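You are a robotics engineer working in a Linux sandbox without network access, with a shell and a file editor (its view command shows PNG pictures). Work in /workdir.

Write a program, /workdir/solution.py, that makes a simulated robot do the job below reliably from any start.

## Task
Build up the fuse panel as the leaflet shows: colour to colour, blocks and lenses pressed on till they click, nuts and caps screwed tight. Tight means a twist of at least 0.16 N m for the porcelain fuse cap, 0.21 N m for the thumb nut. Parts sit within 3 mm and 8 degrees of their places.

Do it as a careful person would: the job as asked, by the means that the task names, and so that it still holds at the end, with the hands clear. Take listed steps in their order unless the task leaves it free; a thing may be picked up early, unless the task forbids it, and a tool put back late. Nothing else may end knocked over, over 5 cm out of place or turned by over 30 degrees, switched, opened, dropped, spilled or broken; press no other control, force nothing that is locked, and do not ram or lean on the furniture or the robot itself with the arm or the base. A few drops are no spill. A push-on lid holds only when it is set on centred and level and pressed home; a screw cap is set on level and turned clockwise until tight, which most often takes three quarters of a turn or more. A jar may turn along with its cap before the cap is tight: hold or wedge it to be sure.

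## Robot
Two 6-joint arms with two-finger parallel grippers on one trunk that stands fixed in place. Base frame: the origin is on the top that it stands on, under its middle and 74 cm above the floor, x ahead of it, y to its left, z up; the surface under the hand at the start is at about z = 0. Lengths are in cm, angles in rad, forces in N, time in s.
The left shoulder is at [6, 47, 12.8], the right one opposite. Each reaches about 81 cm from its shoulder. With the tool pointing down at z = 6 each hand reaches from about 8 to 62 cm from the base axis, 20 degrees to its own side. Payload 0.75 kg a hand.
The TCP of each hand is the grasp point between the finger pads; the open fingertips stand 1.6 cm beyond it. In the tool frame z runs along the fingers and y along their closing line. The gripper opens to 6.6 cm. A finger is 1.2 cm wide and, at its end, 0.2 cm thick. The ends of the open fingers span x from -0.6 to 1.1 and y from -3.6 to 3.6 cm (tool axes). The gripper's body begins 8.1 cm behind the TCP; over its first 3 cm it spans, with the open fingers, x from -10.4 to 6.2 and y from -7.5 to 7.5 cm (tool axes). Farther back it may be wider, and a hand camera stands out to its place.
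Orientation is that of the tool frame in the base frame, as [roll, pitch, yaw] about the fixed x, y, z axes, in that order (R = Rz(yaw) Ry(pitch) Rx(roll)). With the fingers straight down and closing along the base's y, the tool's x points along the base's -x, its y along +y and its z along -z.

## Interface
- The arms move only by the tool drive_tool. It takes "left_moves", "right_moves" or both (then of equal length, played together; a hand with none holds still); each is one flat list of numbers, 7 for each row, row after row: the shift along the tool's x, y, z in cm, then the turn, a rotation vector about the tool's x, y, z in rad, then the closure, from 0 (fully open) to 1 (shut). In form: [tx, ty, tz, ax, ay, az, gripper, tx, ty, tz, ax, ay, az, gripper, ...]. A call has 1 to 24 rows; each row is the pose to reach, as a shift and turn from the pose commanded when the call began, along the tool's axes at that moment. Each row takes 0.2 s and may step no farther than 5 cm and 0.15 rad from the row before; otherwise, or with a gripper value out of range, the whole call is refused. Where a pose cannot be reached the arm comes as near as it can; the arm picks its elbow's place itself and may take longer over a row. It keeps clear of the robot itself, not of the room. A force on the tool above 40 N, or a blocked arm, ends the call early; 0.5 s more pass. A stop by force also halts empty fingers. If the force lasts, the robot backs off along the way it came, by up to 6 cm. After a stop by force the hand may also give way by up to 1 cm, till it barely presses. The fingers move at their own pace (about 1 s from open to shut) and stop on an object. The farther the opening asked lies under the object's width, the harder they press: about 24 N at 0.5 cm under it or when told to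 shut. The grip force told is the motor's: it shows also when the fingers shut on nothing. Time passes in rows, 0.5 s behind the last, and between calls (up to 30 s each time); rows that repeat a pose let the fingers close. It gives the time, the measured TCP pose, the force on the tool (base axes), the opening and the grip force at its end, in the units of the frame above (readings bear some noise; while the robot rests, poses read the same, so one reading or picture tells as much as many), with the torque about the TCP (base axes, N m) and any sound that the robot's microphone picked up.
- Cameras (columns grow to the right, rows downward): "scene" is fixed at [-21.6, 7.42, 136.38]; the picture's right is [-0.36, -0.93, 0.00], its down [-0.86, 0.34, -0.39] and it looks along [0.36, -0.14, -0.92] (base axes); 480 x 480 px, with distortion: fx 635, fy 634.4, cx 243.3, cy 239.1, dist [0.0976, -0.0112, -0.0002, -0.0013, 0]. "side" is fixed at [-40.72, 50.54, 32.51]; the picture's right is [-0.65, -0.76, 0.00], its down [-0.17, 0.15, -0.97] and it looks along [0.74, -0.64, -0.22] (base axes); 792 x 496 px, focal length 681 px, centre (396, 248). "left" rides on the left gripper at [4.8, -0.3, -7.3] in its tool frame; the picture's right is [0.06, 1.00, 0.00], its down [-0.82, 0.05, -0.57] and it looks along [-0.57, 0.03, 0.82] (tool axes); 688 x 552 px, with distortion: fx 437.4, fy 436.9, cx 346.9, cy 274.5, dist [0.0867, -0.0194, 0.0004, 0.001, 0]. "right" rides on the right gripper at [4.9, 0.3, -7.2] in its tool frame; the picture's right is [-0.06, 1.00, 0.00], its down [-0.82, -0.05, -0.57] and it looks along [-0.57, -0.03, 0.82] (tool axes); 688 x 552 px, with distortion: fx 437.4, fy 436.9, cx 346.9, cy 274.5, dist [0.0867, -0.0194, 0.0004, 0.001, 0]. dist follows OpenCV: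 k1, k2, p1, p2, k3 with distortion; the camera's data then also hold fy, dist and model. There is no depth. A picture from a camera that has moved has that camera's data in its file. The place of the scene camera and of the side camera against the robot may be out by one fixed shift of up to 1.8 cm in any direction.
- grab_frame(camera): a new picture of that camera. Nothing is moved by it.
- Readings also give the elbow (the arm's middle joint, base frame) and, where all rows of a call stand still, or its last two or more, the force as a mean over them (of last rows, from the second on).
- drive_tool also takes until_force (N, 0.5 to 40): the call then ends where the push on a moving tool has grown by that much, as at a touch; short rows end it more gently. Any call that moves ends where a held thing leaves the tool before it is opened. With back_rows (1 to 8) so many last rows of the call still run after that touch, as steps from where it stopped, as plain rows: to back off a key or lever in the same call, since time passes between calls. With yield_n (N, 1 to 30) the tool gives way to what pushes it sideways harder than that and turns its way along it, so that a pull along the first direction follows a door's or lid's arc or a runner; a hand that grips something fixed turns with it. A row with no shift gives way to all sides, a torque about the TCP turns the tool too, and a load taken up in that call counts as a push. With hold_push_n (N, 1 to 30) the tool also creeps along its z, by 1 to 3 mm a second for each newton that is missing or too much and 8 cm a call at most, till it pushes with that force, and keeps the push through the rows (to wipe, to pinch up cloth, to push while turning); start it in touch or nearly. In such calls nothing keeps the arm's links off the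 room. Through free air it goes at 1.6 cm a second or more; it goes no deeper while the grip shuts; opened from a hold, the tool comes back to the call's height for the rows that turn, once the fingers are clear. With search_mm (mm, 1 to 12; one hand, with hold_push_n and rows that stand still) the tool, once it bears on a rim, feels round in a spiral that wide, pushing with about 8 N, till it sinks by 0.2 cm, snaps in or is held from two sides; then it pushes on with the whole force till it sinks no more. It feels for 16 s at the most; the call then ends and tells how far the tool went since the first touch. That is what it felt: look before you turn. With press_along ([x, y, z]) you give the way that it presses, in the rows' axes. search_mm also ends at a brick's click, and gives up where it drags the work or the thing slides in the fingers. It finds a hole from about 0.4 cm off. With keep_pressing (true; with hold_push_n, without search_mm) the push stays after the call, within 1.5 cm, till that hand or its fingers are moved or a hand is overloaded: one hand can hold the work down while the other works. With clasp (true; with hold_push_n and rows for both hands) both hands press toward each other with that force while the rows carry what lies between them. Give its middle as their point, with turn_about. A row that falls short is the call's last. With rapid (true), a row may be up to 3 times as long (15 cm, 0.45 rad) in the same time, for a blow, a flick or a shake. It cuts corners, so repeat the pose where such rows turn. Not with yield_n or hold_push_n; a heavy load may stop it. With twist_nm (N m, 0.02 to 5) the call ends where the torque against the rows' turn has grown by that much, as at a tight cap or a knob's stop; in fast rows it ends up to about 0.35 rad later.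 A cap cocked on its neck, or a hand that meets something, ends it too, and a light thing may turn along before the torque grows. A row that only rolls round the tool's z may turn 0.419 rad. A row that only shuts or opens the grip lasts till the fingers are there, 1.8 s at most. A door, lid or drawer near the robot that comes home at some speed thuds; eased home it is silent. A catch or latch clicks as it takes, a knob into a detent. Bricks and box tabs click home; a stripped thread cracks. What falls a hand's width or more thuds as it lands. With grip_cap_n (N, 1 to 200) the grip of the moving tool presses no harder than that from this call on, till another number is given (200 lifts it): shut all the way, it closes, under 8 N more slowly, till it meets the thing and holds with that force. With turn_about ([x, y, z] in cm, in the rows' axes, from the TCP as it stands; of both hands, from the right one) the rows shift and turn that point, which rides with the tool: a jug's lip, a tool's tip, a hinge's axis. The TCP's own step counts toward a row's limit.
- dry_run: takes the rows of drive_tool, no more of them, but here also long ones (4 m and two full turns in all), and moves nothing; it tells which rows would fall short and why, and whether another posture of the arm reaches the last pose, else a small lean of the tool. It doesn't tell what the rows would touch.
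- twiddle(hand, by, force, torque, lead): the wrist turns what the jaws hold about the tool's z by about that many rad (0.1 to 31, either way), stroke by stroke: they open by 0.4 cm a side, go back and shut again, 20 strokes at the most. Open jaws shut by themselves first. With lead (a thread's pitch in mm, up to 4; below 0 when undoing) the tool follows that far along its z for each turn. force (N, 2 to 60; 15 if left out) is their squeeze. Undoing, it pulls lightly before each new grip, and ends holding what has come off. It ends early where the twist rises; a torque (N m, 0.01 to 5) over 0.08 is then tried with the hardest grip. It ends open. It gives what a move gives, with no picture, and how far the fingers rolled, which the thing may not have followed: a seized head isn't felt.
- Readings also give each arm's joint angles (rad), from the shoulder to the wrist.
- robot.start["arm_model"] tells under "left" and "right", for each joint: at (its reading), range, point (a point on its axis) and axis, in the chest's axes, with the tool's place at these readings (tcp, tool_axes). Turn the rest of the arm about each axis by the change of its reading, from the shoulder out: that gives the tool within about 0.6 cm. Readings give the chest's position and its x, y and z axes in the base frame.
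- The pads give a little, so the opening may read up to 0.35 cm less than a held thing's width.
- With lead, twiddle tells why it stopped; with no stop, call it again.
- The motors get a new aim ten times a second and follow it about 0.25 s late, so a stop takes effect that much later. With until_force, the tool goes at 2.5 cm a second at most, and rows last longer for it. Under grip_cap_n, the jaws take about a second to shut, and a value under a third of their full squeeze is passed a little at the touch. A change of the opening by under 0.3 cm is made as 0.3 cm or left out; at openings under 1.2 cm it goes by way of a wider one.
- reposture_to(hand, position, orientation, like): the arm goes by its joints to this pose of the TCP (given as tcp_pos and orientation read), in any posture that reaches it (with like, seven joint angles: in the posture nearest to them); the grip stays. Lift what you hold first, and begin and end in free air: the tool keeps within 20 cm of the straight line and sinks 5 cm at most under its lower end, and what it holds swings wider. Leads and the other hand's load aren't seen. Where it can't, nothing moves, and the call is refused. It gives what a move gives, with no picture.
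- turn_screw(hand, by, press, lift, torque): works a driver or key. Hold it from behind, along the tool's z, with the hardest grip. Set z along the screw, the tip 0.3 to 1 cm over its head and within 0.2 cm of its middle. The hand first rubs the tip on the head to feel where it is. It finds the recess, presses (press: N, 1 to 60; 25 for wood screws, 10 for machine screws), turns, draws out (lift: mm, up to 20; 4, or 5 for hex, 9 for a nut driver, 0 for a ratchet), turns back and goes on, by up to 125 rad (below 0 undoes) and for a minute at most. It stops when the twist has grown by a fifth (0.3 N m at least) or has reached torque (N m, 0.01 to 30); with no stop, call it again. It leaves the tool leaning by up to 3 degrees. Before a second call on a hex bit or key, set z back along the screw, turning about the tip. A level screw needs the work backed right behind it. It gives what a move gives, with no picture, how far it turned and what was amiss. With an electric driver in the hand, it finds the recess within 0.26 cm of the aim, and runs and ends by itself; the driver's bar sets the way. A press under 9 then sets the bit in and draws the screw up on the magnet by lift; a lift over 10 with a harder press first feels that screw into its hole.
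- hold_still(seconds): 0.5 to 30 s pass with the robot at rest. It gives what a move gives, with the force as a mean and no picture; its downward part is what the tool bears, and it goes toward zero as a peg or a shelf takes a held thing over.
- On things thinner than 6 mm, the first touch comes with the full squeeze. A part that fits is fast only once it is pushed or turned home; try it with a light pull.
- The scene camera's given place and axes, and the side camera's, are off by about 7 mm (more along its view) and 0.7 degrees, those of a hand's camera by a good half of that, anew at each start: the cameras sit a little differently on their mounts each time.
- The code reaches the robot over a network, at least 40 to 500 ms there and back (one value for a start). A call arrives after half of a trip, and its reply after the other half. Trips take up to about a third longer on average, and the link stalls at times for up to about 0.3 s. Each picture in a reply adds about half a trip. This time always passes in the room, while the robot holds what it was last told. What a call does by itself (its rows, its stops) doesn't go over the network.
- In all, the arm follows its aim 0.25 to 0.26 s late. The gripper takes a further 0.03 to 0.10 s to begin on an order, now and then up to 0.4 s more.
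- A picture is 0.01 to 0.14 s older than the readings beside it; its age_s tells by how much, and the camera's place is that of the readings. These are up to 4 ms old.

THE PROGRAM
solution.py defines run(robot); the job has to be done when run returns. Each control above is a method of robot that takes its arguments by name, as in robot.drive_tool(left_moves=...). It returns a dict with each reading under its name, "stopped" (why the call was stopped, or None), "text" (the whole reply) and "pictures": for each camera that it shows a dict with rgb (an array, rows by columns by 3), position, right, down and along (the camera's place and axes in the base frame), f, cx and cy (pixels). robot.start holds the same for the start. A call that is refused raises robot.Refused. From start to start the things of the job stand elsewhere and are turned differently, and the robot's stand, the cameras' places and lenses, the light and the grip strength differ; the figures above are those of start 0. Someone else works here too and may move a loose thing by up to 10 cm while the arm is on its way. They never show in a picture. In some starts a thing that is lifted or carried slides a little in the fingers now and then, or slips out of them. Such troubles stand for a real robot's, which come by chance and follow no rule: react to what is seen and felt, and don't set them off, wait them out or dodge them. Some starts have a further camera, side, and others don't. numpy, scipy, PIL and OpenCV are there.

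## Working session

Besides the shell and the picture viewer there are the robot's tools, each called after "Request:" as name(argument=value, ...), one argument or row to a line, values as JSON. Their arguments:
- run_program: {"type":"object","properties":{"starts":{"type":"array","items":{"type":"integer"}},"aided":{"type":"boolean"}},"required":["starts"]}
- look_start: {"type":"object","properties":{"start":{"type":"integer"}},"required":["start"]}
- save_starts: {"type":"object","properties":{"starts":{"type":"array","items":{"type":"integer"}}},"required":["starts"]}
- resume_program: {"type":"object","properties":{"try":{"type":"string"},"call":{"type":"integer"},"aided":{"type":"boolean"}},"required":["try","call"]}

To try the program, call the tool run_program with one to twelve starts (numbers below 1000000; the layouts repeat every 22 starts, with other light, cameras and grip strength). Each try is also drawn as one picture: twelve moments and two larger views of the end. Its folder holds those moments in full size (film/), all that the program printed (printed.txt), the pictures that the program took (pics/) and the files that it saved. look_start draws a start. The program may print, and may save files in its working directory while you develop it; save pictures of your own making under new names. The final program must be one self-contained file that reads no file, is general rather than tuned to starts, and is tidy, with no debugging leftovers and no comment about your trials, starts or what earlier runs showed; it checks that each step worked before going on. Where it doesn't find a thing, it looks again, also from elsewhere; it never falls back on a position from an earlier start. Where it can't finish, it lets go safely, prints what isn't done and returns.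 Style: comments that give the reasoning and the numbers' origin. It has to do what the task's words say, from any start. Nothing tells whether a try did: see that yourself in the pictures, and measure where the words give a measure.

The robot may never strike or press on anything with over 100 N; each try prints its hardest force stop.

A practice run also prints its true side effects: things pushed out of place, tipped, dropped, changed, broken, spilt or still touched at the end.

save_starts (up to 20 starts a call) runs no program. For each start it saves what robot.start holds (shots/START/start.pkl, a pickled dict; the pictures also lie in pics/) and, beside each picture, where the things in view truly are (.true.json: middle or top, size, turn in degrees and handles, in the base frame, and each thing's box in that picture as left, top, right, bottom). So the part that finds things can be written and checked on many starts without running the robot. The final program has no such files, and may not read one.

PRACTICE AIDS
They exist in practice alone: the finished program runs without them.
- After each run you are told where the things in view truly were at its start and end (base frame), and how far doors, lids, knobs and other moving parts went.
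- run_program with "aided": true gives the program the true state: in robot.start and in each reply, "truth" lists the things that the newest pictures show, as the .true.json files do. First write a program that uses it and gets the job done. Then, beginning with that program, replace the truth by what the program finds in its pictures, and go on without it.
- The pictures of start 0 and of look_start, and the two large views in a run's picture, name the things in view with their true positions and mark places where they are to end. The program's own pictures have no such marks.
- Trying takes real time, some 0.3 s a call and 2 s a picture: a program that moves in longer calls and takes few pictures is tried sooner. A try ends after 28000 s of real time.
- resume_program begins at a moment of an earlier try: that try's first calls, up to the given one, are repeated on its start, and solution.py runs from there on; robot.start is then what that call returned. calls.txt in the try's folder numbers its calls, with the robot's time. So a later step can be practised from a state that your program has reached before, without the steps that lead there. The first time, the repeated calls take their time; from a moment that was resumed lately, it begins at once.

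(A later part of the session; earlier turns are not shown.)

```bash
cd /workdir; cat src/s5_parts.py src/s6_scene.py
```

```text
# ------------------------------------------------------------------- parts

# width: between the fingers when it is built in. waist: height of the middle
# of its coloured area, where it is also held when it is only moved.
Kind = namedtuple('Kind', 'width height waist')
KINDS = {'block': Kind(1.485, 2.06, 1.03), 'ring': Kind(2.48, 1.78, 1.),
         'cartridge': Kind(2.08, 4.8, 3.2), 'nut': Kind(2.92, 1.5, .85),
         'lens': Kind(2.08, 2.1, 1.), 'cap': Kind(4.14, 5.8, 3.6), 'cover': Kind(.8, RIB_TOP, 0.)}
# Which parts a patch of each colour may belong to. Caps come first, since
# their brass collars would pass for nuts.
SEEDS = {'white': ('cap',), 'red': ('ring', 'cartridge'), 'green': ('ring', 'cartridge', 'block'),
         'blue': ('ring', 'cartridge', 'block'), 'orange': ('lens',), 'brass': ('nut',)}
ON_TABLE = (1., 1., .03, .004, .004, .3)        # spread of a pose that rests on the table
ROUGHLY = (3., 3., 3., .1, .1, .1)              # the same, seen by an arm not yet calibrated


@dataclass(eq=False)
class Part:
    kind: str
    colour: str
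    pose: np.ndarray
    score: float = 0.       # how well it matched its best picture: 0.8 and more when sure
    distance: float = 30.   # from where that was taken
    screws: float = 0.      # a block's: evidence that its screws are where its pose says

    def __str__(self):
        return f'{self.colour} {self.kind}'

    @property
    def model(self):
        return part_model(self.kind, self.colour)

    @property
    def points(self):
        return apply(self.pose, np.concatenate([shape.points for shape in self.model]))

    @property
    def waist(self):
        return apply(self.pose, [0, 0, KINDS[self.kind].waist])

    @property
    def footprint(self):
        return cv2.convexHull(self.points[:, :2].astype(np.float32))

    @property
    def upright(self):
        return self.pose[2, 2] > .9

    @property
    def trust(self):
        """Ranks rival readings of one thing.

        From afar a squat part may seem to lie on its side, and a cap explains
        more of a picture than the nut that its collar resembles.
        """
        unlikely = not self.upright and self.kind in ('ring', 'nut', 'lens')
        return self.score - self.distance * (.01 + .004 * unlikely) + .15 * (self.kind == 'cap')

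    def resting(self, R, x, y):
        """This part turned to R and lying on the table, with its waist above (x, y)."""
        part = replace(self, pose=pose(R))
        part.pose[:3, 3] = [x, y, 0] - np.r_[part.waist[:2], part.points[:, 2].min()]
        return part


def rests(kind):
    """The ways that a part can lie on a table, as lists of rotations 30 degrees apart."""
    def headings(R, count):
        return [rot_z(k * np.pi / 6) @ R for k in range(count)]

    if kind == 'block':     # which face bears the screws is settled afterwards
        return [headings(np.eye(3), 6), headings(rot_y(np.pi / 2), 12),
                headings(rot_x(np.pi / 2), 12)]
    ways = [[np.eye(3)], headings(rot_y(np.pi / 2), 12)]
    return ways + [[rot_x(np.pi)]] if kind in ('cap', 'lens', 'nut') else ways


def screw_evidence(view, block):
    """Above 0 if the view shows that the block's screws are where its pose says, else below."""
    evidence = 0.
    for side in (1, -1):
        spots = apply(block.pose, [[0, y, 1.03 + side * 1.07] for y in (-1.45, -.48, .48, 1.45)])
        sight = view.camera[:3, 3] - spots.mean(0)
        facing = side * block.pose[:3, 2] @ sight / norm(sight)
        uv = view.project(spots[view.sees(spots)])
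        if facing < .2 or len(uv) < 2:
            continue
        around = np.mgrid[-2:3, -2:3].reshape(2, -1).T * 20 / norm(sight)
        green, warm = hues(view.sample(uv[:, None] + around))
        brass = ((warm - green > .05) & (warm > .2)).any(1).mean()
        evidence += side * (2 * brass - 1) * min(facing * 60 / norm(sight), 2)
    return evidence


def with_screws(block, evidence):
    """The block, turned over if that is what the evidence says."""
    over = shift(z=KINDS['block'].height) @ pose(rot_y(np.pi)) if evidence < 0 else np.eye(4)
    return replace(block, pose=block.pose @ over, screws=abs(evidence))


def measure(view, part, reaches=(10, 4)):
    """The part with its pose on the table refined and scored in this view."""
    window = view.window(part.waist, KINDS[part.kind].height / 2 + 2.6)
    guess = shift(z=-part.points[:, 2].min()) @ part.pose
    found = fit(window, part.model, guess, ON_TABLE, reaches, spacing=4)
    part = replace(part, pose=found.pose, distance=norm(part.waist - view.camera[:3, 3]))
    if part.kind == 'block':
        part = with_screws(part, screw_evidence(window, part))
    match, in_sight = agreement(window, part.model, part.pose)
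    return replace(part, score=np.sqrt(match * min(found.quality / .7, 1)) * min(in_sight + .3, 1))


def lined_up(view, part, middle):
    """The part shifted so that one of its own patches of colour lies round the pixel middle."""
    labels = paint(view, part.model, inv(view.camera) @ part.pose)[0]
    coloured = np.array([shape.colour.endswith(part.colour) for shape in part.model] + [False])
    stats, middles = cv2.connectedComponentsWithStats(coloured[labels].astype(np.uint8))[2:]
    height = part.waist[2]
    return [replace(part, pose=shift(*view.ground(middle, height) - view.ground(own, height))
                    @ part.pose)
            for own, area in zip(middles[1:], stats[1:, cv2.CC_STAT_AREA]) if area > 12]


def identify(view, colour, middle):
    """The part and pose that best explain the patch of colour round the pixel middle."""
    def match(part):
        return agreement(view, part.model, part.pose)[0]

    place = view.ground(middle, 1.5)
    view = view.window(place, 6)
    middle = view.project(place)
    options = []
    for kind in SEEDS[colour]:
        for way in rests(kind):
            tries = [Part(kind, colour, np.eye(4)).resting(R, 0, 0) for R in way]
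            under = view.ground(middle, tries[0].waist[2])
            best = max((replace(part, pose=shift(*under[:2]) @ part.pose) for part in tries),
                       key=match)
            options.append(max([best] + lined_up(view, best, middle), key=match))
    options = sorted(((match(part), part) for part in options), key=lambda entry: -entry[0])
    measured = [measure(view, part, (16, 8, 4)) for share, part in options[:3]
                if share > max(.25, .7 * options[0][0])]
    return max(measured, key=lambda part: part.trust, default=None)


def patches(view, colour, smallest=.4, largest=40.):
    """The patches of a colour whose area (cm2) is in range: their middle pixels, largest first."""
    mask = view.shows(*((colour, 'glare') if colour == 'brass' else (colour,))).astype(np.uint8)
    mask = cv2.morphologyEx(mask, cv2.MORPH_OPEN, np.ones((3, 3), np.uint8))
    count, labels, stats, middles = cv2.connectedComponentsWithStats(mask)
    found = []
    for i in 1 + np.argsort(-stats[1:, cv2.CC_STAT_AREA]):
        scale = norm(view.ground(middles[i], 1.5) - view.camera[:3, 3]) / view.f
        if smallest < stats[i, cv2.CC_STAT_AREA] * scale ** 2 < largest and scale * view.f < 62:
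            found.append(middles[i])
    return found


def on_open_table(view, middle):
    """Whether the table shows round this pixel, as it does not round a printed or fixed thing."""
    circle = lathe([(2.6, 0), (3.4, 0)], *view.ground(middle, 1.)[:2], sides=16)
    u, v = np.round(view.project(circle[view.sees(circle)])).astype(int).T
    return len(u) > 8 and (view.classes[v, u] == COLOUR_INDEX['table']).mean() > .4


def silhouette(view, points):
    """The pixels that the hull of these points covers."""
    mask = np.zeros(view.size[::-1], np.uint8)
    seen = apply(inv(view.camera), points)
    if seen[:, 2].max() > 1:
        hull = cv2.convexHull(np.round(view.pixels(seen)).astype(np.int32))
        cv2.fillConvexPoly(mask, hull, 1)
    return mask > 0


def vanished(view, part):
    """Whether the view shows bare table where the part was."""
    if view.sees(part.points[::5]).mean() < .5 or norm(part.waist - view.camera[:3, 3]) > 45:
        return False
    window = view.window(part.waist, 15 if part.kind == 'cover' else 5)
    place = silhouette(window, part.points) & ~window.hidden
    return place.sum() > 50 and window.shows('table')[place].mean() > .8


def find_plate(view, model, height, spread):
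    """Fit the panel or the cover, starting from any two of its three coloured marks."""
    marks = {colour: [view.ground(middle, height) for middle in patches(view, colour, .5, 12)]
             for colour in SOCKETS}
    guesses = []
    for first, second in combinations(SOCKETS, 2):
        a, b = np.array([[*SOCKETS[colour], height] for colour in (first, second)])
        for p, q in product(marks[first], marks[second]):
            if abs(norm(q - p) / norm(b - a) - 1) < .2:
                R = rot_z(np.arctan2(*(q - p)[1::-1]) - np.arctan2(*(b - a)[1::-1]))
                guess = pose(R, (p + q) / 2 - R @ (a + b) / 2)
                if all(norm(difference(guess, other) * [1, 1, 1, 9, 9, 9]) > 1.5
                       for other in guesses):
                    guesses.append(guess)
    span = np.array([1.5, 1.5, 0, 0, 0, .12])
    fits = [fit(view, model, guess, spread, start=scan(view, model, guess, span))
            for guess in guesses]
    return max((found for found in fits if found.quality > .6 and found.count > 100),
               key=lambda found: found.quality * found.count, default=None)


# ------------------------------------------------------------------- scene
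# What stands on the table is kept as a list of known things, and as a map of
# the places where the table was seen and where something else was.

CELL, CORNER, GRID = .25, np.array([-20., -75.]), (380, 560)
GRID_X, GRID_Y = np.mgrid[:GRID[0], :GRID[1]].astype(np.float32) * CELL + CORNER[:, None, None]
CLUTTER = 7.        # assumed height of anything unknown that is not the leaflet


def cells(points):
    index = np.clip((points[..., :2] - CORNER) / CELL + .5, 0, np.array(GRID) - 1).astype(int)
    return index[..., 0], index[..., 1]


def round_kernel(radius):
    return cv2.getStructuringElement(cv2.MORPH_ELLIPSE, (2 * round(radius / CELL) + 1,) * 2)


def morph(mask, operation, radius):
    return cv2.morphologyEx(mask.astype(np.uint8), operation, round_kernel(radius)) > 0


def robot_hulls():
    """The trunk's foot, its mast, which leans backward, and the arms' bases and shoulders."""
    hulls = [lathe([(5., 6.)]), lathe([(3.4, 11.)])]
    hulls += [lathe([(2.3, 15 + 2.2 * back)], -back) for back in range(0, 20, 2)]
    for x, y, _ in SHOULDERS.values():
        hulls += [lathe([(radius, top)], x, y) for radius, top in ((10, 2), (7.5, 8.5), (5, 16))]
    return hulls


class Scene:
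    def __init__(self):
        self.panel = None
        self.built = []         # parts in place, with poses in the panel's frame
        self.loose = []
        # How many views showed each cell as table, as a known thing, as paper, as anything else.
        self.votes = np.zeros((4, *GRID), np.int16)

    def hulls(self, without=None):
        """The convex pieces of all known things, as points in the base frame."""
        things = [(part.model, part.pose) for part in self.loose if part is not without]
        things += [] if self.panel is None else [(panel_model(self.built), self.panel)]
        return [apply(T, shape.points) for model, T in things for shape in model]

    def covered(self, view, least_score):
        """The pixels that the panel and the well-matched parts account for."""
        mask = np.zeros(view.size[::-1], bool)
        for part in self.loose:
            if part.score > least_score or part.kind == 'cover':
                mask |= silhouette(view, part.points)
        if self.panel is not None:
            points = np.concatenate([shape.points for shape in panel_model(self.built)])
            mask |= silhouette(view, apply(self.panel, points))
        return mask

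    def overlapping(self, part):
        return [other for other in self.loose
                if cv2.intersectConvexConvex(part.footprint, other.footprint)[0] > .2]

    def add(self, part, overruling=False):
        """Take a part into the list, unless a better reading of the same thing is there."""
        rivals = self.overlapping(part)
        if part.kind != 'cover' and any(rival.kind == 'cover' for rival in rivals):
            return
        best = part if overruling else max([part] + rivals, key=lambda rival: rival.trust)
        if best.kind == 'block':
            best = with_screws(best, sum(rival.screws * (rival.pose[:3, 2] @ best.pose[:3, 2])
                                         for rival in [part] + rivals))
        self.loose = [other for other in self.loose if other not in rivals] + [best]

    def look_for_cover(self, view):
        found = find_plate(view, part_model('cover', 'grey'), PLATE, ON_TABLE)
        if found is not None:
            cover = Part('cover', 'grey', found.pose, found.quality,
                         norm(found.pose[:3, 3] - view.camera[:3, 3]))
            covers = [part for part in self.loose if part.kind == 'cover']
            self.loose = [part for part in self.loose if part not in covers]
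            self.loose.append(max([cover] + covers, key=lambda part: part.trust))

    def look_for_parts(self, view):
        self.loose = [part for part in self.loose if not vanished(view, part)]
        for colour in SEEDS:
            # A block is read again and again, since few views show its screws.
            covered = self.covered(view, .75)
            for block in self.loose:
                if block.kind == 'block' and block.screws < 2:
                    covered &= ~silhouette(view, block.points)
            for middle in patches(view, colour, 3. if colour == 'white' else .4):
                if not covered[int(middle[1]), int(middle[0])] and on_open_table(view, middle):
                    part = identify(view, colour, middle)
                    if part is not None and part.score > .55:
                        self.add(part)

    def chart(self, view):
        """Enter what the view shows on the table into the map."""
        known = cv2.dilate(self.covered(view, .6).astype(np.uint8), np.ones((15, 15), np.uint8))
        table = cv2.erode(view.shows('table').astype(np.uint8), np.ones((3, 3), np.uint8))
        kinds = np.select([view.hidden, table > 0, known > 0, view.shows('white')], [0, 1, 2, 3], 4)
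        seen = apply(inv(view.camera), np.stack([GRID_X, GRID_Y, 0 * GRID_X], -1))
        uv = view.pixels(seen).astype(np.float32)
        kinds = cv2.remap(kinds.astype(np.uint8), uv[..., 0], uv[..., 1], cv2.INTER_NEAREST)
        kinds[(seen[..., 2] < 5) | (norm(seen, axis=2) > 62)] = 0
        self.votes += kinds == np.arange(1, 5)[:, None, None]

    def observe(self, view):
        self.look_for_parts(view)
        self.chart(view)

    def unknown_heights(self):
        table, known, paper, other = self.votes
        unseen = self.votes.sum(0) == 0
        free = morph(table > 0, cv2.MORPH_OPEN, .5) | (known > paper + other)
        doubt = morph(~free, cv2.MORPH_OPEN, .5)
        # The leaflet stands at the far side, 26 cm high, and leans back by about 20 degrees.
        leaflet = doubt & (GRID_X > 42) & ((paper > other) | unseen & (GRID_X > 45))
        leaflet = morph(morph(leaflet, cv2.MORPH_CLOSE, 3), cv2.MORPH_OPEN, 2.5) & doubt
        slope = np.minimum(np.cumsum(leaflet, axis=0) * CELL * 3, 27)
        return np.maximum(slope, CLUTTER * doubt).astype(np.float32)

    def known_heights(self, without=None):
        heights = np.zeros(GRID, np.float32)
        for points in sorted(self.hulls(without) + robot_hulls(), key=lambda p: p[:, 2].max()):
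            corners = np.round((points[:, 1::-1] - CORNER[::-1]) / CELL * 16).astype(np.int32)
            cv2.fillConvexPoly(heights, cv2.convexHull(corners), points[:, 2].max(), shift=4)
        return heights
```

```bash
cd /workdir; cat src/s7_motion.py
```

```text
# ------------------------------------------------------------------ motion
# The arm is a cloud of points that has to stay above a map of heights. So
# the way straight up from a free pose is always free.

PAD, TIP = .37, 1.6         # the middle of the fingertips' edge, in the tool's x and z


def lattice(x, y, z, step):
    ticks = [np.linspace(low, high, int((high - low) / step) + 2) for low, high in (x, y, z)]
    return np.stack(np.meshgrid(*ticks), -1).reshape(-1, 3)


@lru_cache(maxsize=None)
def hand_points(opening):
    """Points of the fingers, and of the rest of the hand, in the tool's frame."""
    fingers = [[x, side * (opening / 2 + out * (.13 + .46 * back)), TIP - back]
               for back in (0, .6, 1.3, 2.1, 3, 4, 5) for side in (-1, 1) for out in (0, 1)
               for x in np.linspace(-.13 - .36 * back, .87 + .2 * back, 3)]
    half = opening / 2 + 4.3
    body = [lattice((-3, 2.6), (-half, half), (-8, -4.2), 2.4),     # the fingers' carriages
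            lattice((-3.2, 3.2), (-7.7, 7.7), (-11, -8), 3.1),      # their rail
            lattice((3, 6.4), (-1.6, 1.6), (-10, -6.8), 3.5),       # the camera
            lattice((-10.4, -3), (-2.5, 2.5), (-14, -9.3), 2.6),    # a bracket opposite
            lattice((-3.5, 3.5), (-3.5, 3.5), (-23, -13), 3.6)]     # the wrist
    return np.array(fingers), np.concatenate(body)


def arm_points(arm, q, opening):
    """The same in the base frame, with the forearm's underside."""
    elbow, wrist, _, tool = links(arm.shoulder, q)
    fingers, body = hand_points(round(opening, 1))
    forearm = np.linspace(wrist, elbow, 7)[:, None] + [[3, 0, -3], [-3, 0, -3], [0, 3, -3], [0, -3, -3]]
    return apply(tool, fingers), np.r_[apply(tool, body), forearm.reshape(-1, 3)]


def sunk(points, heights):
    """How far the points reach into the heights; below 0 if they are clear."""
    return (heights[cells(points)] - points[:, 2]).max()


def attitude(heading, tilt=0., lean=0.):
    """A tool's rotation. Tilt swings the fingers toward the heading and lowers the camera."""
    return rot_z(heading) @ rot_y(-tilt) @ rot_x(lean) @ DOWN


def outward(arm, point):
    """The level direction from the arm's shoulder to a point."""
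    way = (point - arm.shoulder) * [1, 1, 0]
    return way / norm(way)


def bearing(arm, point):
    return np.arctan2(*outward(arm, point)[1::-1])


class Terrain:
    """The heights of all things, widened by several margins."""

    def __init__(self, scene, without=None):
        known, unknown = scene.known_heights(without), scene.unknown_heights()
        self.close = cv2.dilate(known, round_kernel(.25))
        self.near = cv2.dilate(known, round_kernel(.75))
        self.unknown = cv2.dilate(unknown, round_kernel(.5))
        self.wide = cv2.dilate(np.maximum(known, unknown), round_kernel(1.5))
        free = (np.maximum(known, unknown) == 0).astype(np.uint8)
        self.room = cv2.distanceTransform(free, cv2.DIST_L2, 5) * CELL

    def cost(self, arm, T, opening):
        """How awkward a pose is: under 1 is good, infinite is out of reach or in a known thing."""
        q = arm.solve(T)
        if q is None or arm.leeway(q).min() < .05:      # some is kept for corrections
            return np.inf
        fingers, body = arm_points(arm, q, opening)
        if sunk(fingers, self.close) > -.1 or sunk(body, self.near) > -.6:
            return np.inf
        return ((np.maximum(1 - arm.leeway(q) / .4, 0) ** 2).sum() * 2.5
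                + min(max(sunk(fingers, self.near), 0), 1.5)
                + min(max(sunk(body, self.wide) + 1.5, 0), 4) * .5
                + max(sunk(np.r_[fingers, body], self.unknown), 0) * 2)

    def free_roll(self, arm, T):
        """The widest range of the last joint through which the hand can turn at this pose."""
        q = inverse(arm.shoulder, T)
        angles = np.linspace(JOINT_LOW[5] + .15, JOINT_HIGH[5] - .15, 58) + arm.offset[5]
        bodies = [arm_points(arm, np.r_[q[:5], angle], 5.)[1] for angle in angles]
        free = [max(sunk(body, self.near) + .6, sunk(body, self.unknown)) < 0 for body in bodies]
        runs = [[angle for angle, _ in run] for ok, run in groupby(zip(angles, free), lambda a: a[1])
                if ok]
        widest = max(runs, key=len, default=arm.posture[5] + np.array([-.5, .5]))
        return widest[0], widest[-1]

    def danger(self, arm, path, load):
        """How much of a joint path passes within 1.5 cm of something."""
        total = 0.
        for q in path:
            points = [*arm_points(arm, q, arm.width), apply(forward(arm.shoulder, q), load)]
            total += min(max(sunk(np.concatenate(points), self.wide) + 1.5, 0), 4)
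        return total

    def route(self, arm, goal, load=np.zeros((0, 3))):
        """A joint path up, across and down to the goal that keeps clear, or most nearly so."""
        def ascent(q, height):
            path, T = [q], forward(arm.shoulder, q)
            # Where the arm cannot rise straight, it draws toward the middle of its reach.
            way = outward(arm, T[:3, 3]) * np.sign(35 - norm((T[:3, 3] - arm.shoulder)[:2]))
            while T[2, 3] < height - .01:
                rise = min(1.5, height - T[2, 3]) * Z
                steps = (shift(*rise + aside * way) @ T for aside in (0, .5, 1, 2))
                T = next((step for step in steps if arm.solve(step) is not None), None)
                if T is None:
                    break
                path.append(arm.solve(T))
            return path

        def between(a, b):
            return list(np.linspace(a, b, int(2 * arm.strides([a, (a + b) / 2, b]).sum()) + 2)[1:])

        if arm.solve(goal) is None:
            raise Trouble(f'the {arm.hand} arm cannot reach that far')
        options = []
        for detour, height in product(range(5), (0, 8, 10.5, 13, 16, 20, 25)):
            up, down = ascent(arm.posture, height), ascent(arm.solve(goal), height)
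            stops = [up[-1], down[-1]]
            if detour:
                middle = forward(arm.shoulder, np.mean(stops, axis=0))
                inward = -outward(arm, middle[:3, 3])
                aside = (8 * inward, 8 * X, 16 * inward, 15 * X)[detour - 1]
                stops.insert(1, arm.solve(shift(*aside) @ middle))
                if stops[1] is None:
                    continue
            across = [q for a, b in zip(stops, stops[1:]) for q in between(a, b)]
            danger = self.danger(arm, [up[-1]] + across, load)
            options.append((danger + .02 * len(options), up[1:] + across + down[-2::-1]))
            if danger == 0:
                break
        return min(options, key=lambda option: option[0])[1]

    def viewpoint(self, arm, aim, distance, heading, tilt=0., lean=0.):
        """A roomy tool pose, near the attitude wished for, from which the camera faces aim."""
        options = sorted(product(np.arange(-3, 3.1, .25), (0, .25, .5), (.42, .6, .8), (0, 5, 10)),
                         key=lambda o: abs(o[0]) + 3 * o[1] + 3 * o[2] + .15 * o[3])
        for turn, more_tilt, angle, farther in options:
            # The fingers hide what lies more than 0.8 rad from their direction.
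            R = attitude(heading + turn, tilt + more_tilt, lean)
            sight = R @ [-np.sin(angle), 0, np.cos(angle)]
            T = pose(R, aim - (distance + farther) * sight - R @ arm.mount[:3, 3])
            if (self.cost(arm, T, FULL_WIDTH) < 1.2 and norm((T[:3, 3] - arm.shoulder)[:2]) > 20
                    and sunk(np.concatenate(arm_points(arm, arm.solve(T), FULL_WIDTH)),
                             self.wide) < -2):
                return T
        return None


# ---------------------------------------------------------------- planning
# A part is built in by the right hand, from straight above. One that lies on
# its side, or beyond that hand's reach, is first set down again: picked with
# the hand tilted one way and set down with it tilted the other way, it makes
# a quarter turn.

# The fingertips' height above a part's underside while it is built in: low
# enough for a firm hold, high enough to clear the panel when the part is home.
BUILD_GRIPS = {'block': 1., 'ring': 1.15, 'cartridge': 3., 'nut': .4, 'lens': .6, 'cap': 3.6,
               'cover': .6}
HEADINGS = np.radians(np.arange(0, 360, 15))
QUARTER = np.pi / 2
REGRIP_COST = 4.

# tool: the pose that holds the part. held: the part's pose in the tool's frame.
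# span: its width between the fingers. back: how far short the hand stops to look at it.
Grip = namedtuple('Grip', 'arm tool held span opening back')
# target: the part as it is to be set down, or None if it can be built in.
Move = namedtuple('Move', 'cost grip target')


def grip_at(arm, part, tool):
    points = apply(inv(tool), part.points)
    span = KINDS['cover'].width if part.kind == 'cover' else np.ptp(points[:, 1])
    back = (part.points[:, 2].max() - apply(tool, TIP * Z)[2] + 1.5) / -tool[2, 2]
    return Grip(arm, tool, inv(tool) @ part.pose, span, min(span + 1.8, FULL_WIDTH),
                np.clip(back, 4, 6.5))


def closing_headings(part):
    """The tool's headings at which the fingers meet two opposite sides of the part."""
    level = [axis for axis in part.pose[:3, :3].T if abs(axis[2]) < .5]
    if part.kind != 'block':
        if abs(part.pose[2, 2]) > .9:
            return HEADINGS
        level = [part.pose[:3, 2], np.cross(Z, part.pose[:3, 2])]
    return [np.arctan2(axis[1], axis[0]) + flip for axis in level for flip in (0, np.pi)]


class Planner:
    def __init__(self, scene, arms, part):
        self.left, self.right = arms['left'], arms['right']
        self.terrain = Terrain(scene, without=part)
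        self.panel = scene.panel

    def grip_cost(self, grip):
        cost = self.terrain.cost(grip.arm, grip.tool, grip.opening)
        for step in (shift(z=-grip.back), shift(z=-grip.back / 2)):
            if cost < np.inf:
                cost = max(cost, self.terrain.cost(grip.arm, grip.tool @ step, grip.opening))
        liftable = cost < np.inf and grip.arm.solve(shift(z=5) @ grip.tool) is not None
        return cost if liftable else np.inf

    def to_build(self, part):
        """The best grip for building the part in from where it is."""
        if not part.upright or norm((part.waist - self.right.shoulder)[:2]) > 60:
            return None
        point = apply(part.pose, [0, RIB_Y * (part.kind == 'cover'), BUILD_GRIPS[part.kind]])
        headings = HEADINGS
        if part.kind in ('block', 'cover'):
            headings = yaw_of(part.pose) + QUARTER * (part.kind == 'block') + np.array([0, np.pi])
        moves = []
        for heading in headings:
            R = attitude(heading)
            grip = grip_at(self.right, part, pose(R, point - R @ [PAD, 0, TIP]))
            cost = self.grip_cost(grip) + .1 * abs(wrap(heading - bearing(self.right, point)))
            if part.kind == 'cover':
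                on_panel = self.panel @ shift(z=SPACER_TOP + 4) @ inv(grip.held)
                cost += self.terrain.cost(self.right, on_panel, 1.)
            moves.append(Move(cost, grip, None))
        return cheapest(moves)

    def picks(self, part):
        """Ways to pick the part for setting it down again: (cost, grip, turn), the best first."""
        best = {}
        for arm, heading, turn in product((self.left, self.right), closing_headings(part),
                                          (0, QUARTER, -QUARTER)):
            turning = rot(-turn * attitude(heading)[:, 1])
            if turn and (turning @ part.pose[:3, 2])[2] < part.pose[2, 2] + .5:
                continue
            waists = [part.waist[2], part.resting(turning @ part.pose[:3, :3], 0, 0).waist[2]]
            tilts = -np.sign(turn) * np.radians([35, 40, 45, 50, 55]) if turn else \
                np.radians([0, 20, -20, 35, -35])
            for tilt in tilts:
                # The fingertips' lower corner stays 0.3 cm above the table at both ends.
                both = np.array([tilt, tilt + turn])
                depth = np.clip(((waists - .5 * abs(np.sin(both)) - .3) / np.cos(both)).min(), .22, 1)
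                R = attitude(heading, tilt)
                tool = pose(R, part.waist - R @ [PAD, 0, TIP - depth])
                if arm.solve(tool) is None:
                    continue
                grip = grip_at(arm, part, tool)
                cost = (self.grip_cost(grip) + (0 if turn else 1.5 * abs(tilt))
                        + 2 * max(grip.span - 4.8, 0))
                key = arm.hand, turn, tilt, round(grip.span)
                if cost < best.get(key, (np.inf,))[0]:
                    best[key] = cost, grip, turn
        return sorted(best.values(), key=lambda pick: pick[0])

    def spots(self, part, arm, last):
        """Free places that the arm reaches, as (cost, x, y), the best first."""
        x, y, room = GRID_X[::10, ::10], GRID_Y[::10, ::10], self.terrain.room[::10, ::10]
        own, right = (np.hypot(x - a.shoulder[0], y - a.shoulder[1]) for a in (arm, self.right))
        cost = (.25 * np.maximum(8 - room, 0) + .015 * np.hypot(x - part.waist[0], y - part.waist[1])
                + .1 * np.maximum(own - 52, 0) + .1 * np.maximum(26 - own, 0)
                + (.12 if last else .03) * np.maximum(right - 50, 0))
        good = (room > KINDS[part.kind].height / 2 + 2) & (own < 67) & (own > 18) & (x > 2)
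        if last:
            good &= right < 57
        return sorted(zip(cost[good], x[good], y[good]))[:45]

    def set_downs(self, part, grip, turn, last):
        """Ways to set the picked part down, as (cost, the part as it then stands)."""
        turned = part.resting(rot(-turn * grip.tool[:3, 1]) @ part.pose[:3, :3], 0, 0)
        for spot_cost, x, y in self.spots(part, grip.arm, last):
            options = []
            for heading in HEADINGS[::2]:
                target = pose(rot_z(heading), (x, y, 0)) @ turned.pose
                cost = self.grip_cost(grip._replace(tool=target @ inv(grip.held)))
                if cost < 8:
                    options.append((spot_cost + cost, replace(part, pose=target)))
            options.sort(key=lambda option: option[0])
            yield from options[:1 if turned.upright and part.kind != 'block' else 3]

    def search(self, part, regrips):
        """The first move of a good plan with so many set-downs, with the whole plan's cost."""
        if regrips == 0:
            return self.to_build(part)
        picks = [(cost, grip, turn) for cost, grip, turn in self.picks(part)
                 if regrips > 1 or (rot(-turn * grip.tool[:3, 1]) @ part.pose[:3, 2])[2] > .9]
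        best = None
        for pick_cost, grip, turn in picks[:8]:
            if best is not None and best.cost < pick_cost + 2:
                break
            options = islice(self.set_downs(part, grip, turn, regrips == 1), 8)
            for cost, target in sorted(options, key=lambda option: option[0])[:4 // regrips]:
                rest = self.search(target, regrips - 1)
                if rest is not None:
                    best = cheapest([best, Move(pick_cost + cost + rest.cost, grip, target)])
        return best

    def plan(self, part):
        best = None
        for regrips in range(1 if part.kind == 'cover' else 4):
            if best is not None and best.cost < REGRIP_COST * regrips + 2:
                break
            move = self.search(part, regrips)
            best = cheapest([best, move and move._replace(cost=move.cost + REGRIP_COST * regrips)])
        return best


def cheapest(moves):
    return min((move for move in moves if move is not None and move.cost < np.inf),
               key=lambda move: move.cost, default=None)
```

```bash
cd /workdir; cat src/s8_handling.py
```

```text
# ---------------------------------------------------------------- handling

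# Where each arm looks to see its share of the table.
SURVEY = {'right': [(46, -48), (26, -52), (26, -34), (47, -30), (46, -12), (27, -16), (10, -31),
                    (9, -14), (16, 1), (33, 3)],
          'left': [(52, 24), (52, 6), (36, -6), (36, 10), (36, 26), (20, 24), (20, 8), (18, -8),
                   (6, 14), (6, 28)]}
# The pads fix a held part's y and its turns about x and z; the rest may slide.
IN_HAND, SLID = (.25, .03, .25, .012, .04, .015), (.8, .03, .8, .012, .3, .015)
SURE = .68      # true parts score more from close by, other things less

# What a hand holds: the part as it stood, the grip, and the part in the tool's frame.
Load = namedtuple('Load', 'part grip held')


def in_air(model):
    return [shape._replace(foot=-99.) for shape in model]


def in_hand(view, held, behind='table'):
    """The held part with its pose in the tool's frame fitted to the view."""
    model, drawing = in_air(held.model), dict(camera=view.arm.mount, behind=behind)
    start = scan(view, model, held.pose, np.array([.9, 0, .9, 0, .3, 0]), **drawing)
    stayed = fit(view, model, held.pose, IN_HAND, (20, 10, 4), spacing=4, **drawing)
    slid = fit(view, model, held.pose, SLID, (10, 6, 4), start=start, spacing=4, **drawing)
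    found = slid if slid.quality > stayed.quality + .08 else stayed
    return replace(held, pose=found.pose, score=found.quality)


def screened(view, held):
    """The pixels that the fingers and the held part hide; the cover's holes can be seen through."""
    labels = paint(view, held.model, inv(view.arm.mount) @ held.pose)[0]
    solid = [not (s.layer == 1 and s.colour in ('any', 'table')) for s in held.model] + [False]
    return view.hidden | (cv2.dilate(np.uint8(solid)[labels], np.ones((11, 11), np.uint8)) > 0)


class Handler:
    """Finds things on the table, and picks them up and sets them down."""

    def __init__(self, robot):
        self.robot = robot
        self.arms = {hand: Arm(robot, hand) for hand in ('right', 'left')}
        self.scene = Scene()
        self.random = np.random.default_rng(0)
        self.load = None

    def park(self, arm):
        side = np.sign(arm.shoulder[1])
        rest = pose(attitude(-.3 * side), (30, 42 * side, 26))
        if norm(arm.tool[:3, 3] - rest[:3, 3]) > 6:
            arm.follow(Terrain(self.scene).route(arm, rest))

    def travel(self, arm, goal):
        """Take the arm to a pose, with the other one out of its way."""
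        for other in self.arms.values():
            if other is not arm:
                self.park(other)
        terrain = Terrain(self.scene)
        if self.load is None:
            arm.follow(terrain.route(arm, goal))
        else:
            arm.follow(terrain.route(arm, goal, self.load.held.points[::4]), speed=.65)
        if norm(difference(arm.tool, goal) * [1, 1, 1, 15, 15, 15]) > 2:
            raise Trouble(f'the {arm.hand} hand did not get where it was sent')

    def look_at(self, arm, aim, distance, turn=0., tilt=0., lean=0.):
        """A view of a point, or None if there is no roomy pose for it."""
        aim = np.r_[aim, 0.][:3]
        T = Terrain(self.scene).viewpoint(arm, aim, distance, bearing(arm, aim) + turn, tilt, lean)
        if T is None:
            return None
        self.travel(arm, T)
        return arm.look()

    def sweep(self, arm, turn):
        views = [self.look_at(arm, aim, 34, turn * (-1) ** i)
                 for i, aim in enumerate(SURVEY[arm.hand])]
        return [view for view in views if view is not None]

    def sight_panel(self, arm, panel):
        """Look at the panel from a dozen postures, which tell the joints' errors apart."""
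        model, views = bare_panel(), []
        nearest, spread = (19, .42) if arm.hand == 'right' else (24, .3)
        for k in range(24):
            aim = panel[:3, 3] + [*self.random.uniform(-3, 3, 2), 2]
            view = self.look_at(arm, aim, nearest + self.random.uniform(0, 9),
                                (k % 12 - 5.5) * spread, *self.random.uniform(-.4, .4, 2))
            if view is None:
                continue
            views.append(view)
            found = find_plate(view, model, 2.5, ROUGHLY) or fit(
                view, model, panel, ROUGHLY,
                start=scan(view, model, panel, np.array([3.5, 3.5, 0, 0, 0, .12])))
            if found.quality > .62 and found.count > 100:
                arm.note_panel(view, found)
            if k >= 11 and len(arm.sightings) >= 10:
                break
        if len(arm.sightings) < 4:
            raise Trouble(f'the {arm.hand} camera does not see the panel well')
        return views

    def survey(self):
        """Calibrate both arms on the panel, and find all that stands on the table."""
        views, panel = [], None
        for arm in self.arms.values():
            own = []
            for turn in (.5, -.9):
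                own += self.sweep(arm, turn)
                arm.gain = white_balance(own)
                for view in own:
                    view.refresh()
                if panel is None:
                    fits = filter(None, (find_plate(view, bare_panel(), 2.5, ROUGHLY) for view in own))
                    best = max(fits, key=lambda found: found.quality * found.count, default=None)
                    panel = best and level(best.pose)
                if panel is not None:
                    break
            else:
                raise Trouble('the panel is nowhere to be seen')
            own += self.sight_panel(arm, panel)
            arm.fingers = max((arm.find_fingers(some) for some in (own, own[:10], own[10:])),
                              key=lambda found: found.quality)
            panel = calibrate([a for a in self.arms.values() if a.fingers], panel)
            views += own
        self.scene.panel = panel
        for view in views:
            view.refresh()
            self.scene.look_for_cover(view)
        for view in views * 2:      # the second round drops what later views disprove
            self.scene.look_for_parts(view)
        for view in views:
            self.scene.chart(view)

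    def candidates(self, kind, colour, least_score=SURE):
        return [part for part in self.scene.loose
                if (part.kind, part.colour) == (kind, colour) and part.score > least_score]

    def search(self, kind, colour, places):
        """Look at places on the table until one more part of this sort is known."""
        known = len(self.candidates(kind, colour))
        for place in places:
            arms = sorted(self.arms.values(), key=lambda arm: norm(arm.shoulder[:2] - place[:2]))
            views = (self.look_at(arm, place[:2], 26, self.random.uniform(-1, 1)) for arm in arms)
            view = next(filter(None, views), None)
            if view is not None:
                if kind == 'cover':
                    self.scene.look_for_cover(view)
                self.scene.observe(view)
            if len(self.candidates(kind, colour)) > known:
                return

    def search_round(self, part, place):
        """Look for a part that has gone from a place: it may have rolled, or have been moved."""
        self.search(part.kind, part.colour, [place[:2]] + list(lathe([(10, 0)], *place[:2], sides=5)))

    def choose(self, kind, colour):
        """The part of this sort that is easiest to get at, and the next move for it."""
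        for _ in range(3):
            plans = [(part, Planner(self.scene, self.arms, part).plan(part))
                     for part in self.candidates(kind, colour)]
            plans = [plan for plan in plans if plan[1] is not None]
            if plans:
                return min(plans, key=lambda plan: plan[1].cost)
            doubtful = [part.waist for part in self.candidates(kind, colour, 0.)]
            self.search(kind, colour, doubtful + list(np.array(sum(SURVEY.values(), []))))
        raise Trouble(f'no {colour} {kind} is to be had')

    def inspect(self, arm, part):
        """Read the part afresh from close by; None if it is not there."""
        view = arm.look()
        if part.kind == 'cover':
            found = fit(view, part.model, level(part.pose), ON_TABLE)
            readings = [replace(part, pose=found.pose, score=found.quality, distance=15.)]
        else:
            readings = [measure(view, part, (24, 10, 4))]
            if readings[0].score < .85:
                readings += [identify(view, part.colour, middle)
                             for middle in patches(view, part.colour)
                             if norm(view.ground(middle, part.waist[2]) - part.waist) < 3]
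        best = max(filter(None, readings), key=lambda reading: reading.trust)
        if best.score > .6:
            self.scene.add(best, overruling=True)
        self.scene.loose = [other for other in self.scene.loose if other is not part]
        self.scene.observe(view)
        alike = set(self.scene.overlapping(best)) & set(self.candidates(part.kind, part.colour))
        return next(iter(alike), None)

    def refit(self, view, behind='table'):
        """Measure where the load now sits in the fingers."""
        self.load = self.load._replace(held=in_hand(view, self.load.held, behind))
        return self.load.held

    def pick(self, part, grip):
        """Pick the part up; False if things are not as planned."""
        arm = grip.arm
        arm.opening = grip.opening
        self.travel(arm, grip.tool @ shift(z=-grip.back))
        known = len(self.candidates(part.kind, part.colour))
        seen = self.inspect(arm, part)
        if len(self.candidates(part.kind, part.colour)) < known:
            self.search_round(part, part.waist)
        change = seen and motion_between(part, seen)
        if change is None or norm(seen.waist - part.waist) > 1.2:
            return False
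        tool = change @ grip.tool
        if arm.solve(tool) is None or not arm.slide(tool @ shift(z=-1.2), until_force=14):
            raise Trouble(f'something is in the way of the {part}')
        arm.slide(tool, .25)
        arm.settle(tool, TIP * Z, .12, 2)
        self.scene.loose.remove(seen)
        if not self.grasp(replace(part, pose=change @ part.pose), grip._replace(tool=tool)):
            self.inspect(arm, seen)
            return False
        arm.slide(shift(z=3.5) @ tool)
        self.refit(arm.look())
        return True

    def grasp(self, part, grip):
        """Shut the fingers on the part; if the width is not its own, let go and draw back."""
        arm = grip.arm
        arm.set_opening(0)
        if abs(arm.width + .1 - grip.span) > .4:        # the pads give by about 0.1 cm
            arm.set_opening(grip.opening)
            arm.slide(grip.tool @ shift(z=-grip.back))
            return False
        held = replace(part, pose=grip.held.copy())
        held.pose[[0, 2], 3] = (inv(arm.tool) @ part.pose)[[0, 2], 3]
        self.load = Load(part, grip, held)
        return True

    def put_down(self, target):
        grip = self.load.grip
        arm, planned = grip.arm, target.pose @ inv(grip.held)
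        self.travel(arm, shift(z=3) @ planned)
        held = self.refit(arm.look())
        tool = target.pose @ inv(held.pose)
        if arm.solve(tool) is None:
            tool = planned
        if arm.slide(shift(z=.8) @ tool, until_force=14):
            arm.slide(shift(z=-.15) @ tool, .2, until_force=7)
        waist = apply(arm.tool, held.waist)
        standing = target.resting(target.pose[:3, :3], *waist[:2])
        arm.set_opening(grip.opening)
        self.load = None
        arm.slide(planned @ shift(z=-grip.back), .4)
        if self.inspect(arm, standing) is None:
            self.search_round(standing, waist)

    def fetch(self, kind, colour):
        """Get a part of this sort into the right hand, held as it is built in."""
        for _ in range(10):
            part, move = self.choose(kind, colour)
            if self.pick(part, move.grip):
                if move.target is None:
                    return
                self.put_down(move.target)
        raise Trouble(f'the {colour} {kind} could not be picked up')

    def empty_hands(self):
        """After a mishap: put back what is still held, or look for what has been lost."""
        if self.load is None:
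            return
        part, grip, _ = self.load
        arm = grip.arm
        arm.drive([np.eye(4)])
        if arm.width > grip.span - .6:
            self.put_down(part)
        else:
            self.load = None
            self.search_round(part, arm.tool[:3, 3])


def motion_between(part, seen):
    """The shift and turn on the table from one reading of a part to another, if they are alike."""
    turn = 0.
    if angle_between(part.pose[:3, 2], seen.pose[:3, 2]) > .3:
        return None
    if part.kind in ('block', 'cover') or abs(part.pose[2, 2]) < .9:
        axis = 2 if abs(part.pose[2, 2]) < .9 else 0
        turn = np.arctan2(*seen.pose[1::-1, axis]) - np.arctan2(*part.pose[1::-1, axis])
        turn = wrap(2 * turn) / 2
    return pose(rot_z(turn), seen.waist) @ shift(*-part.waist) if abs(turn) < .3 else None
```

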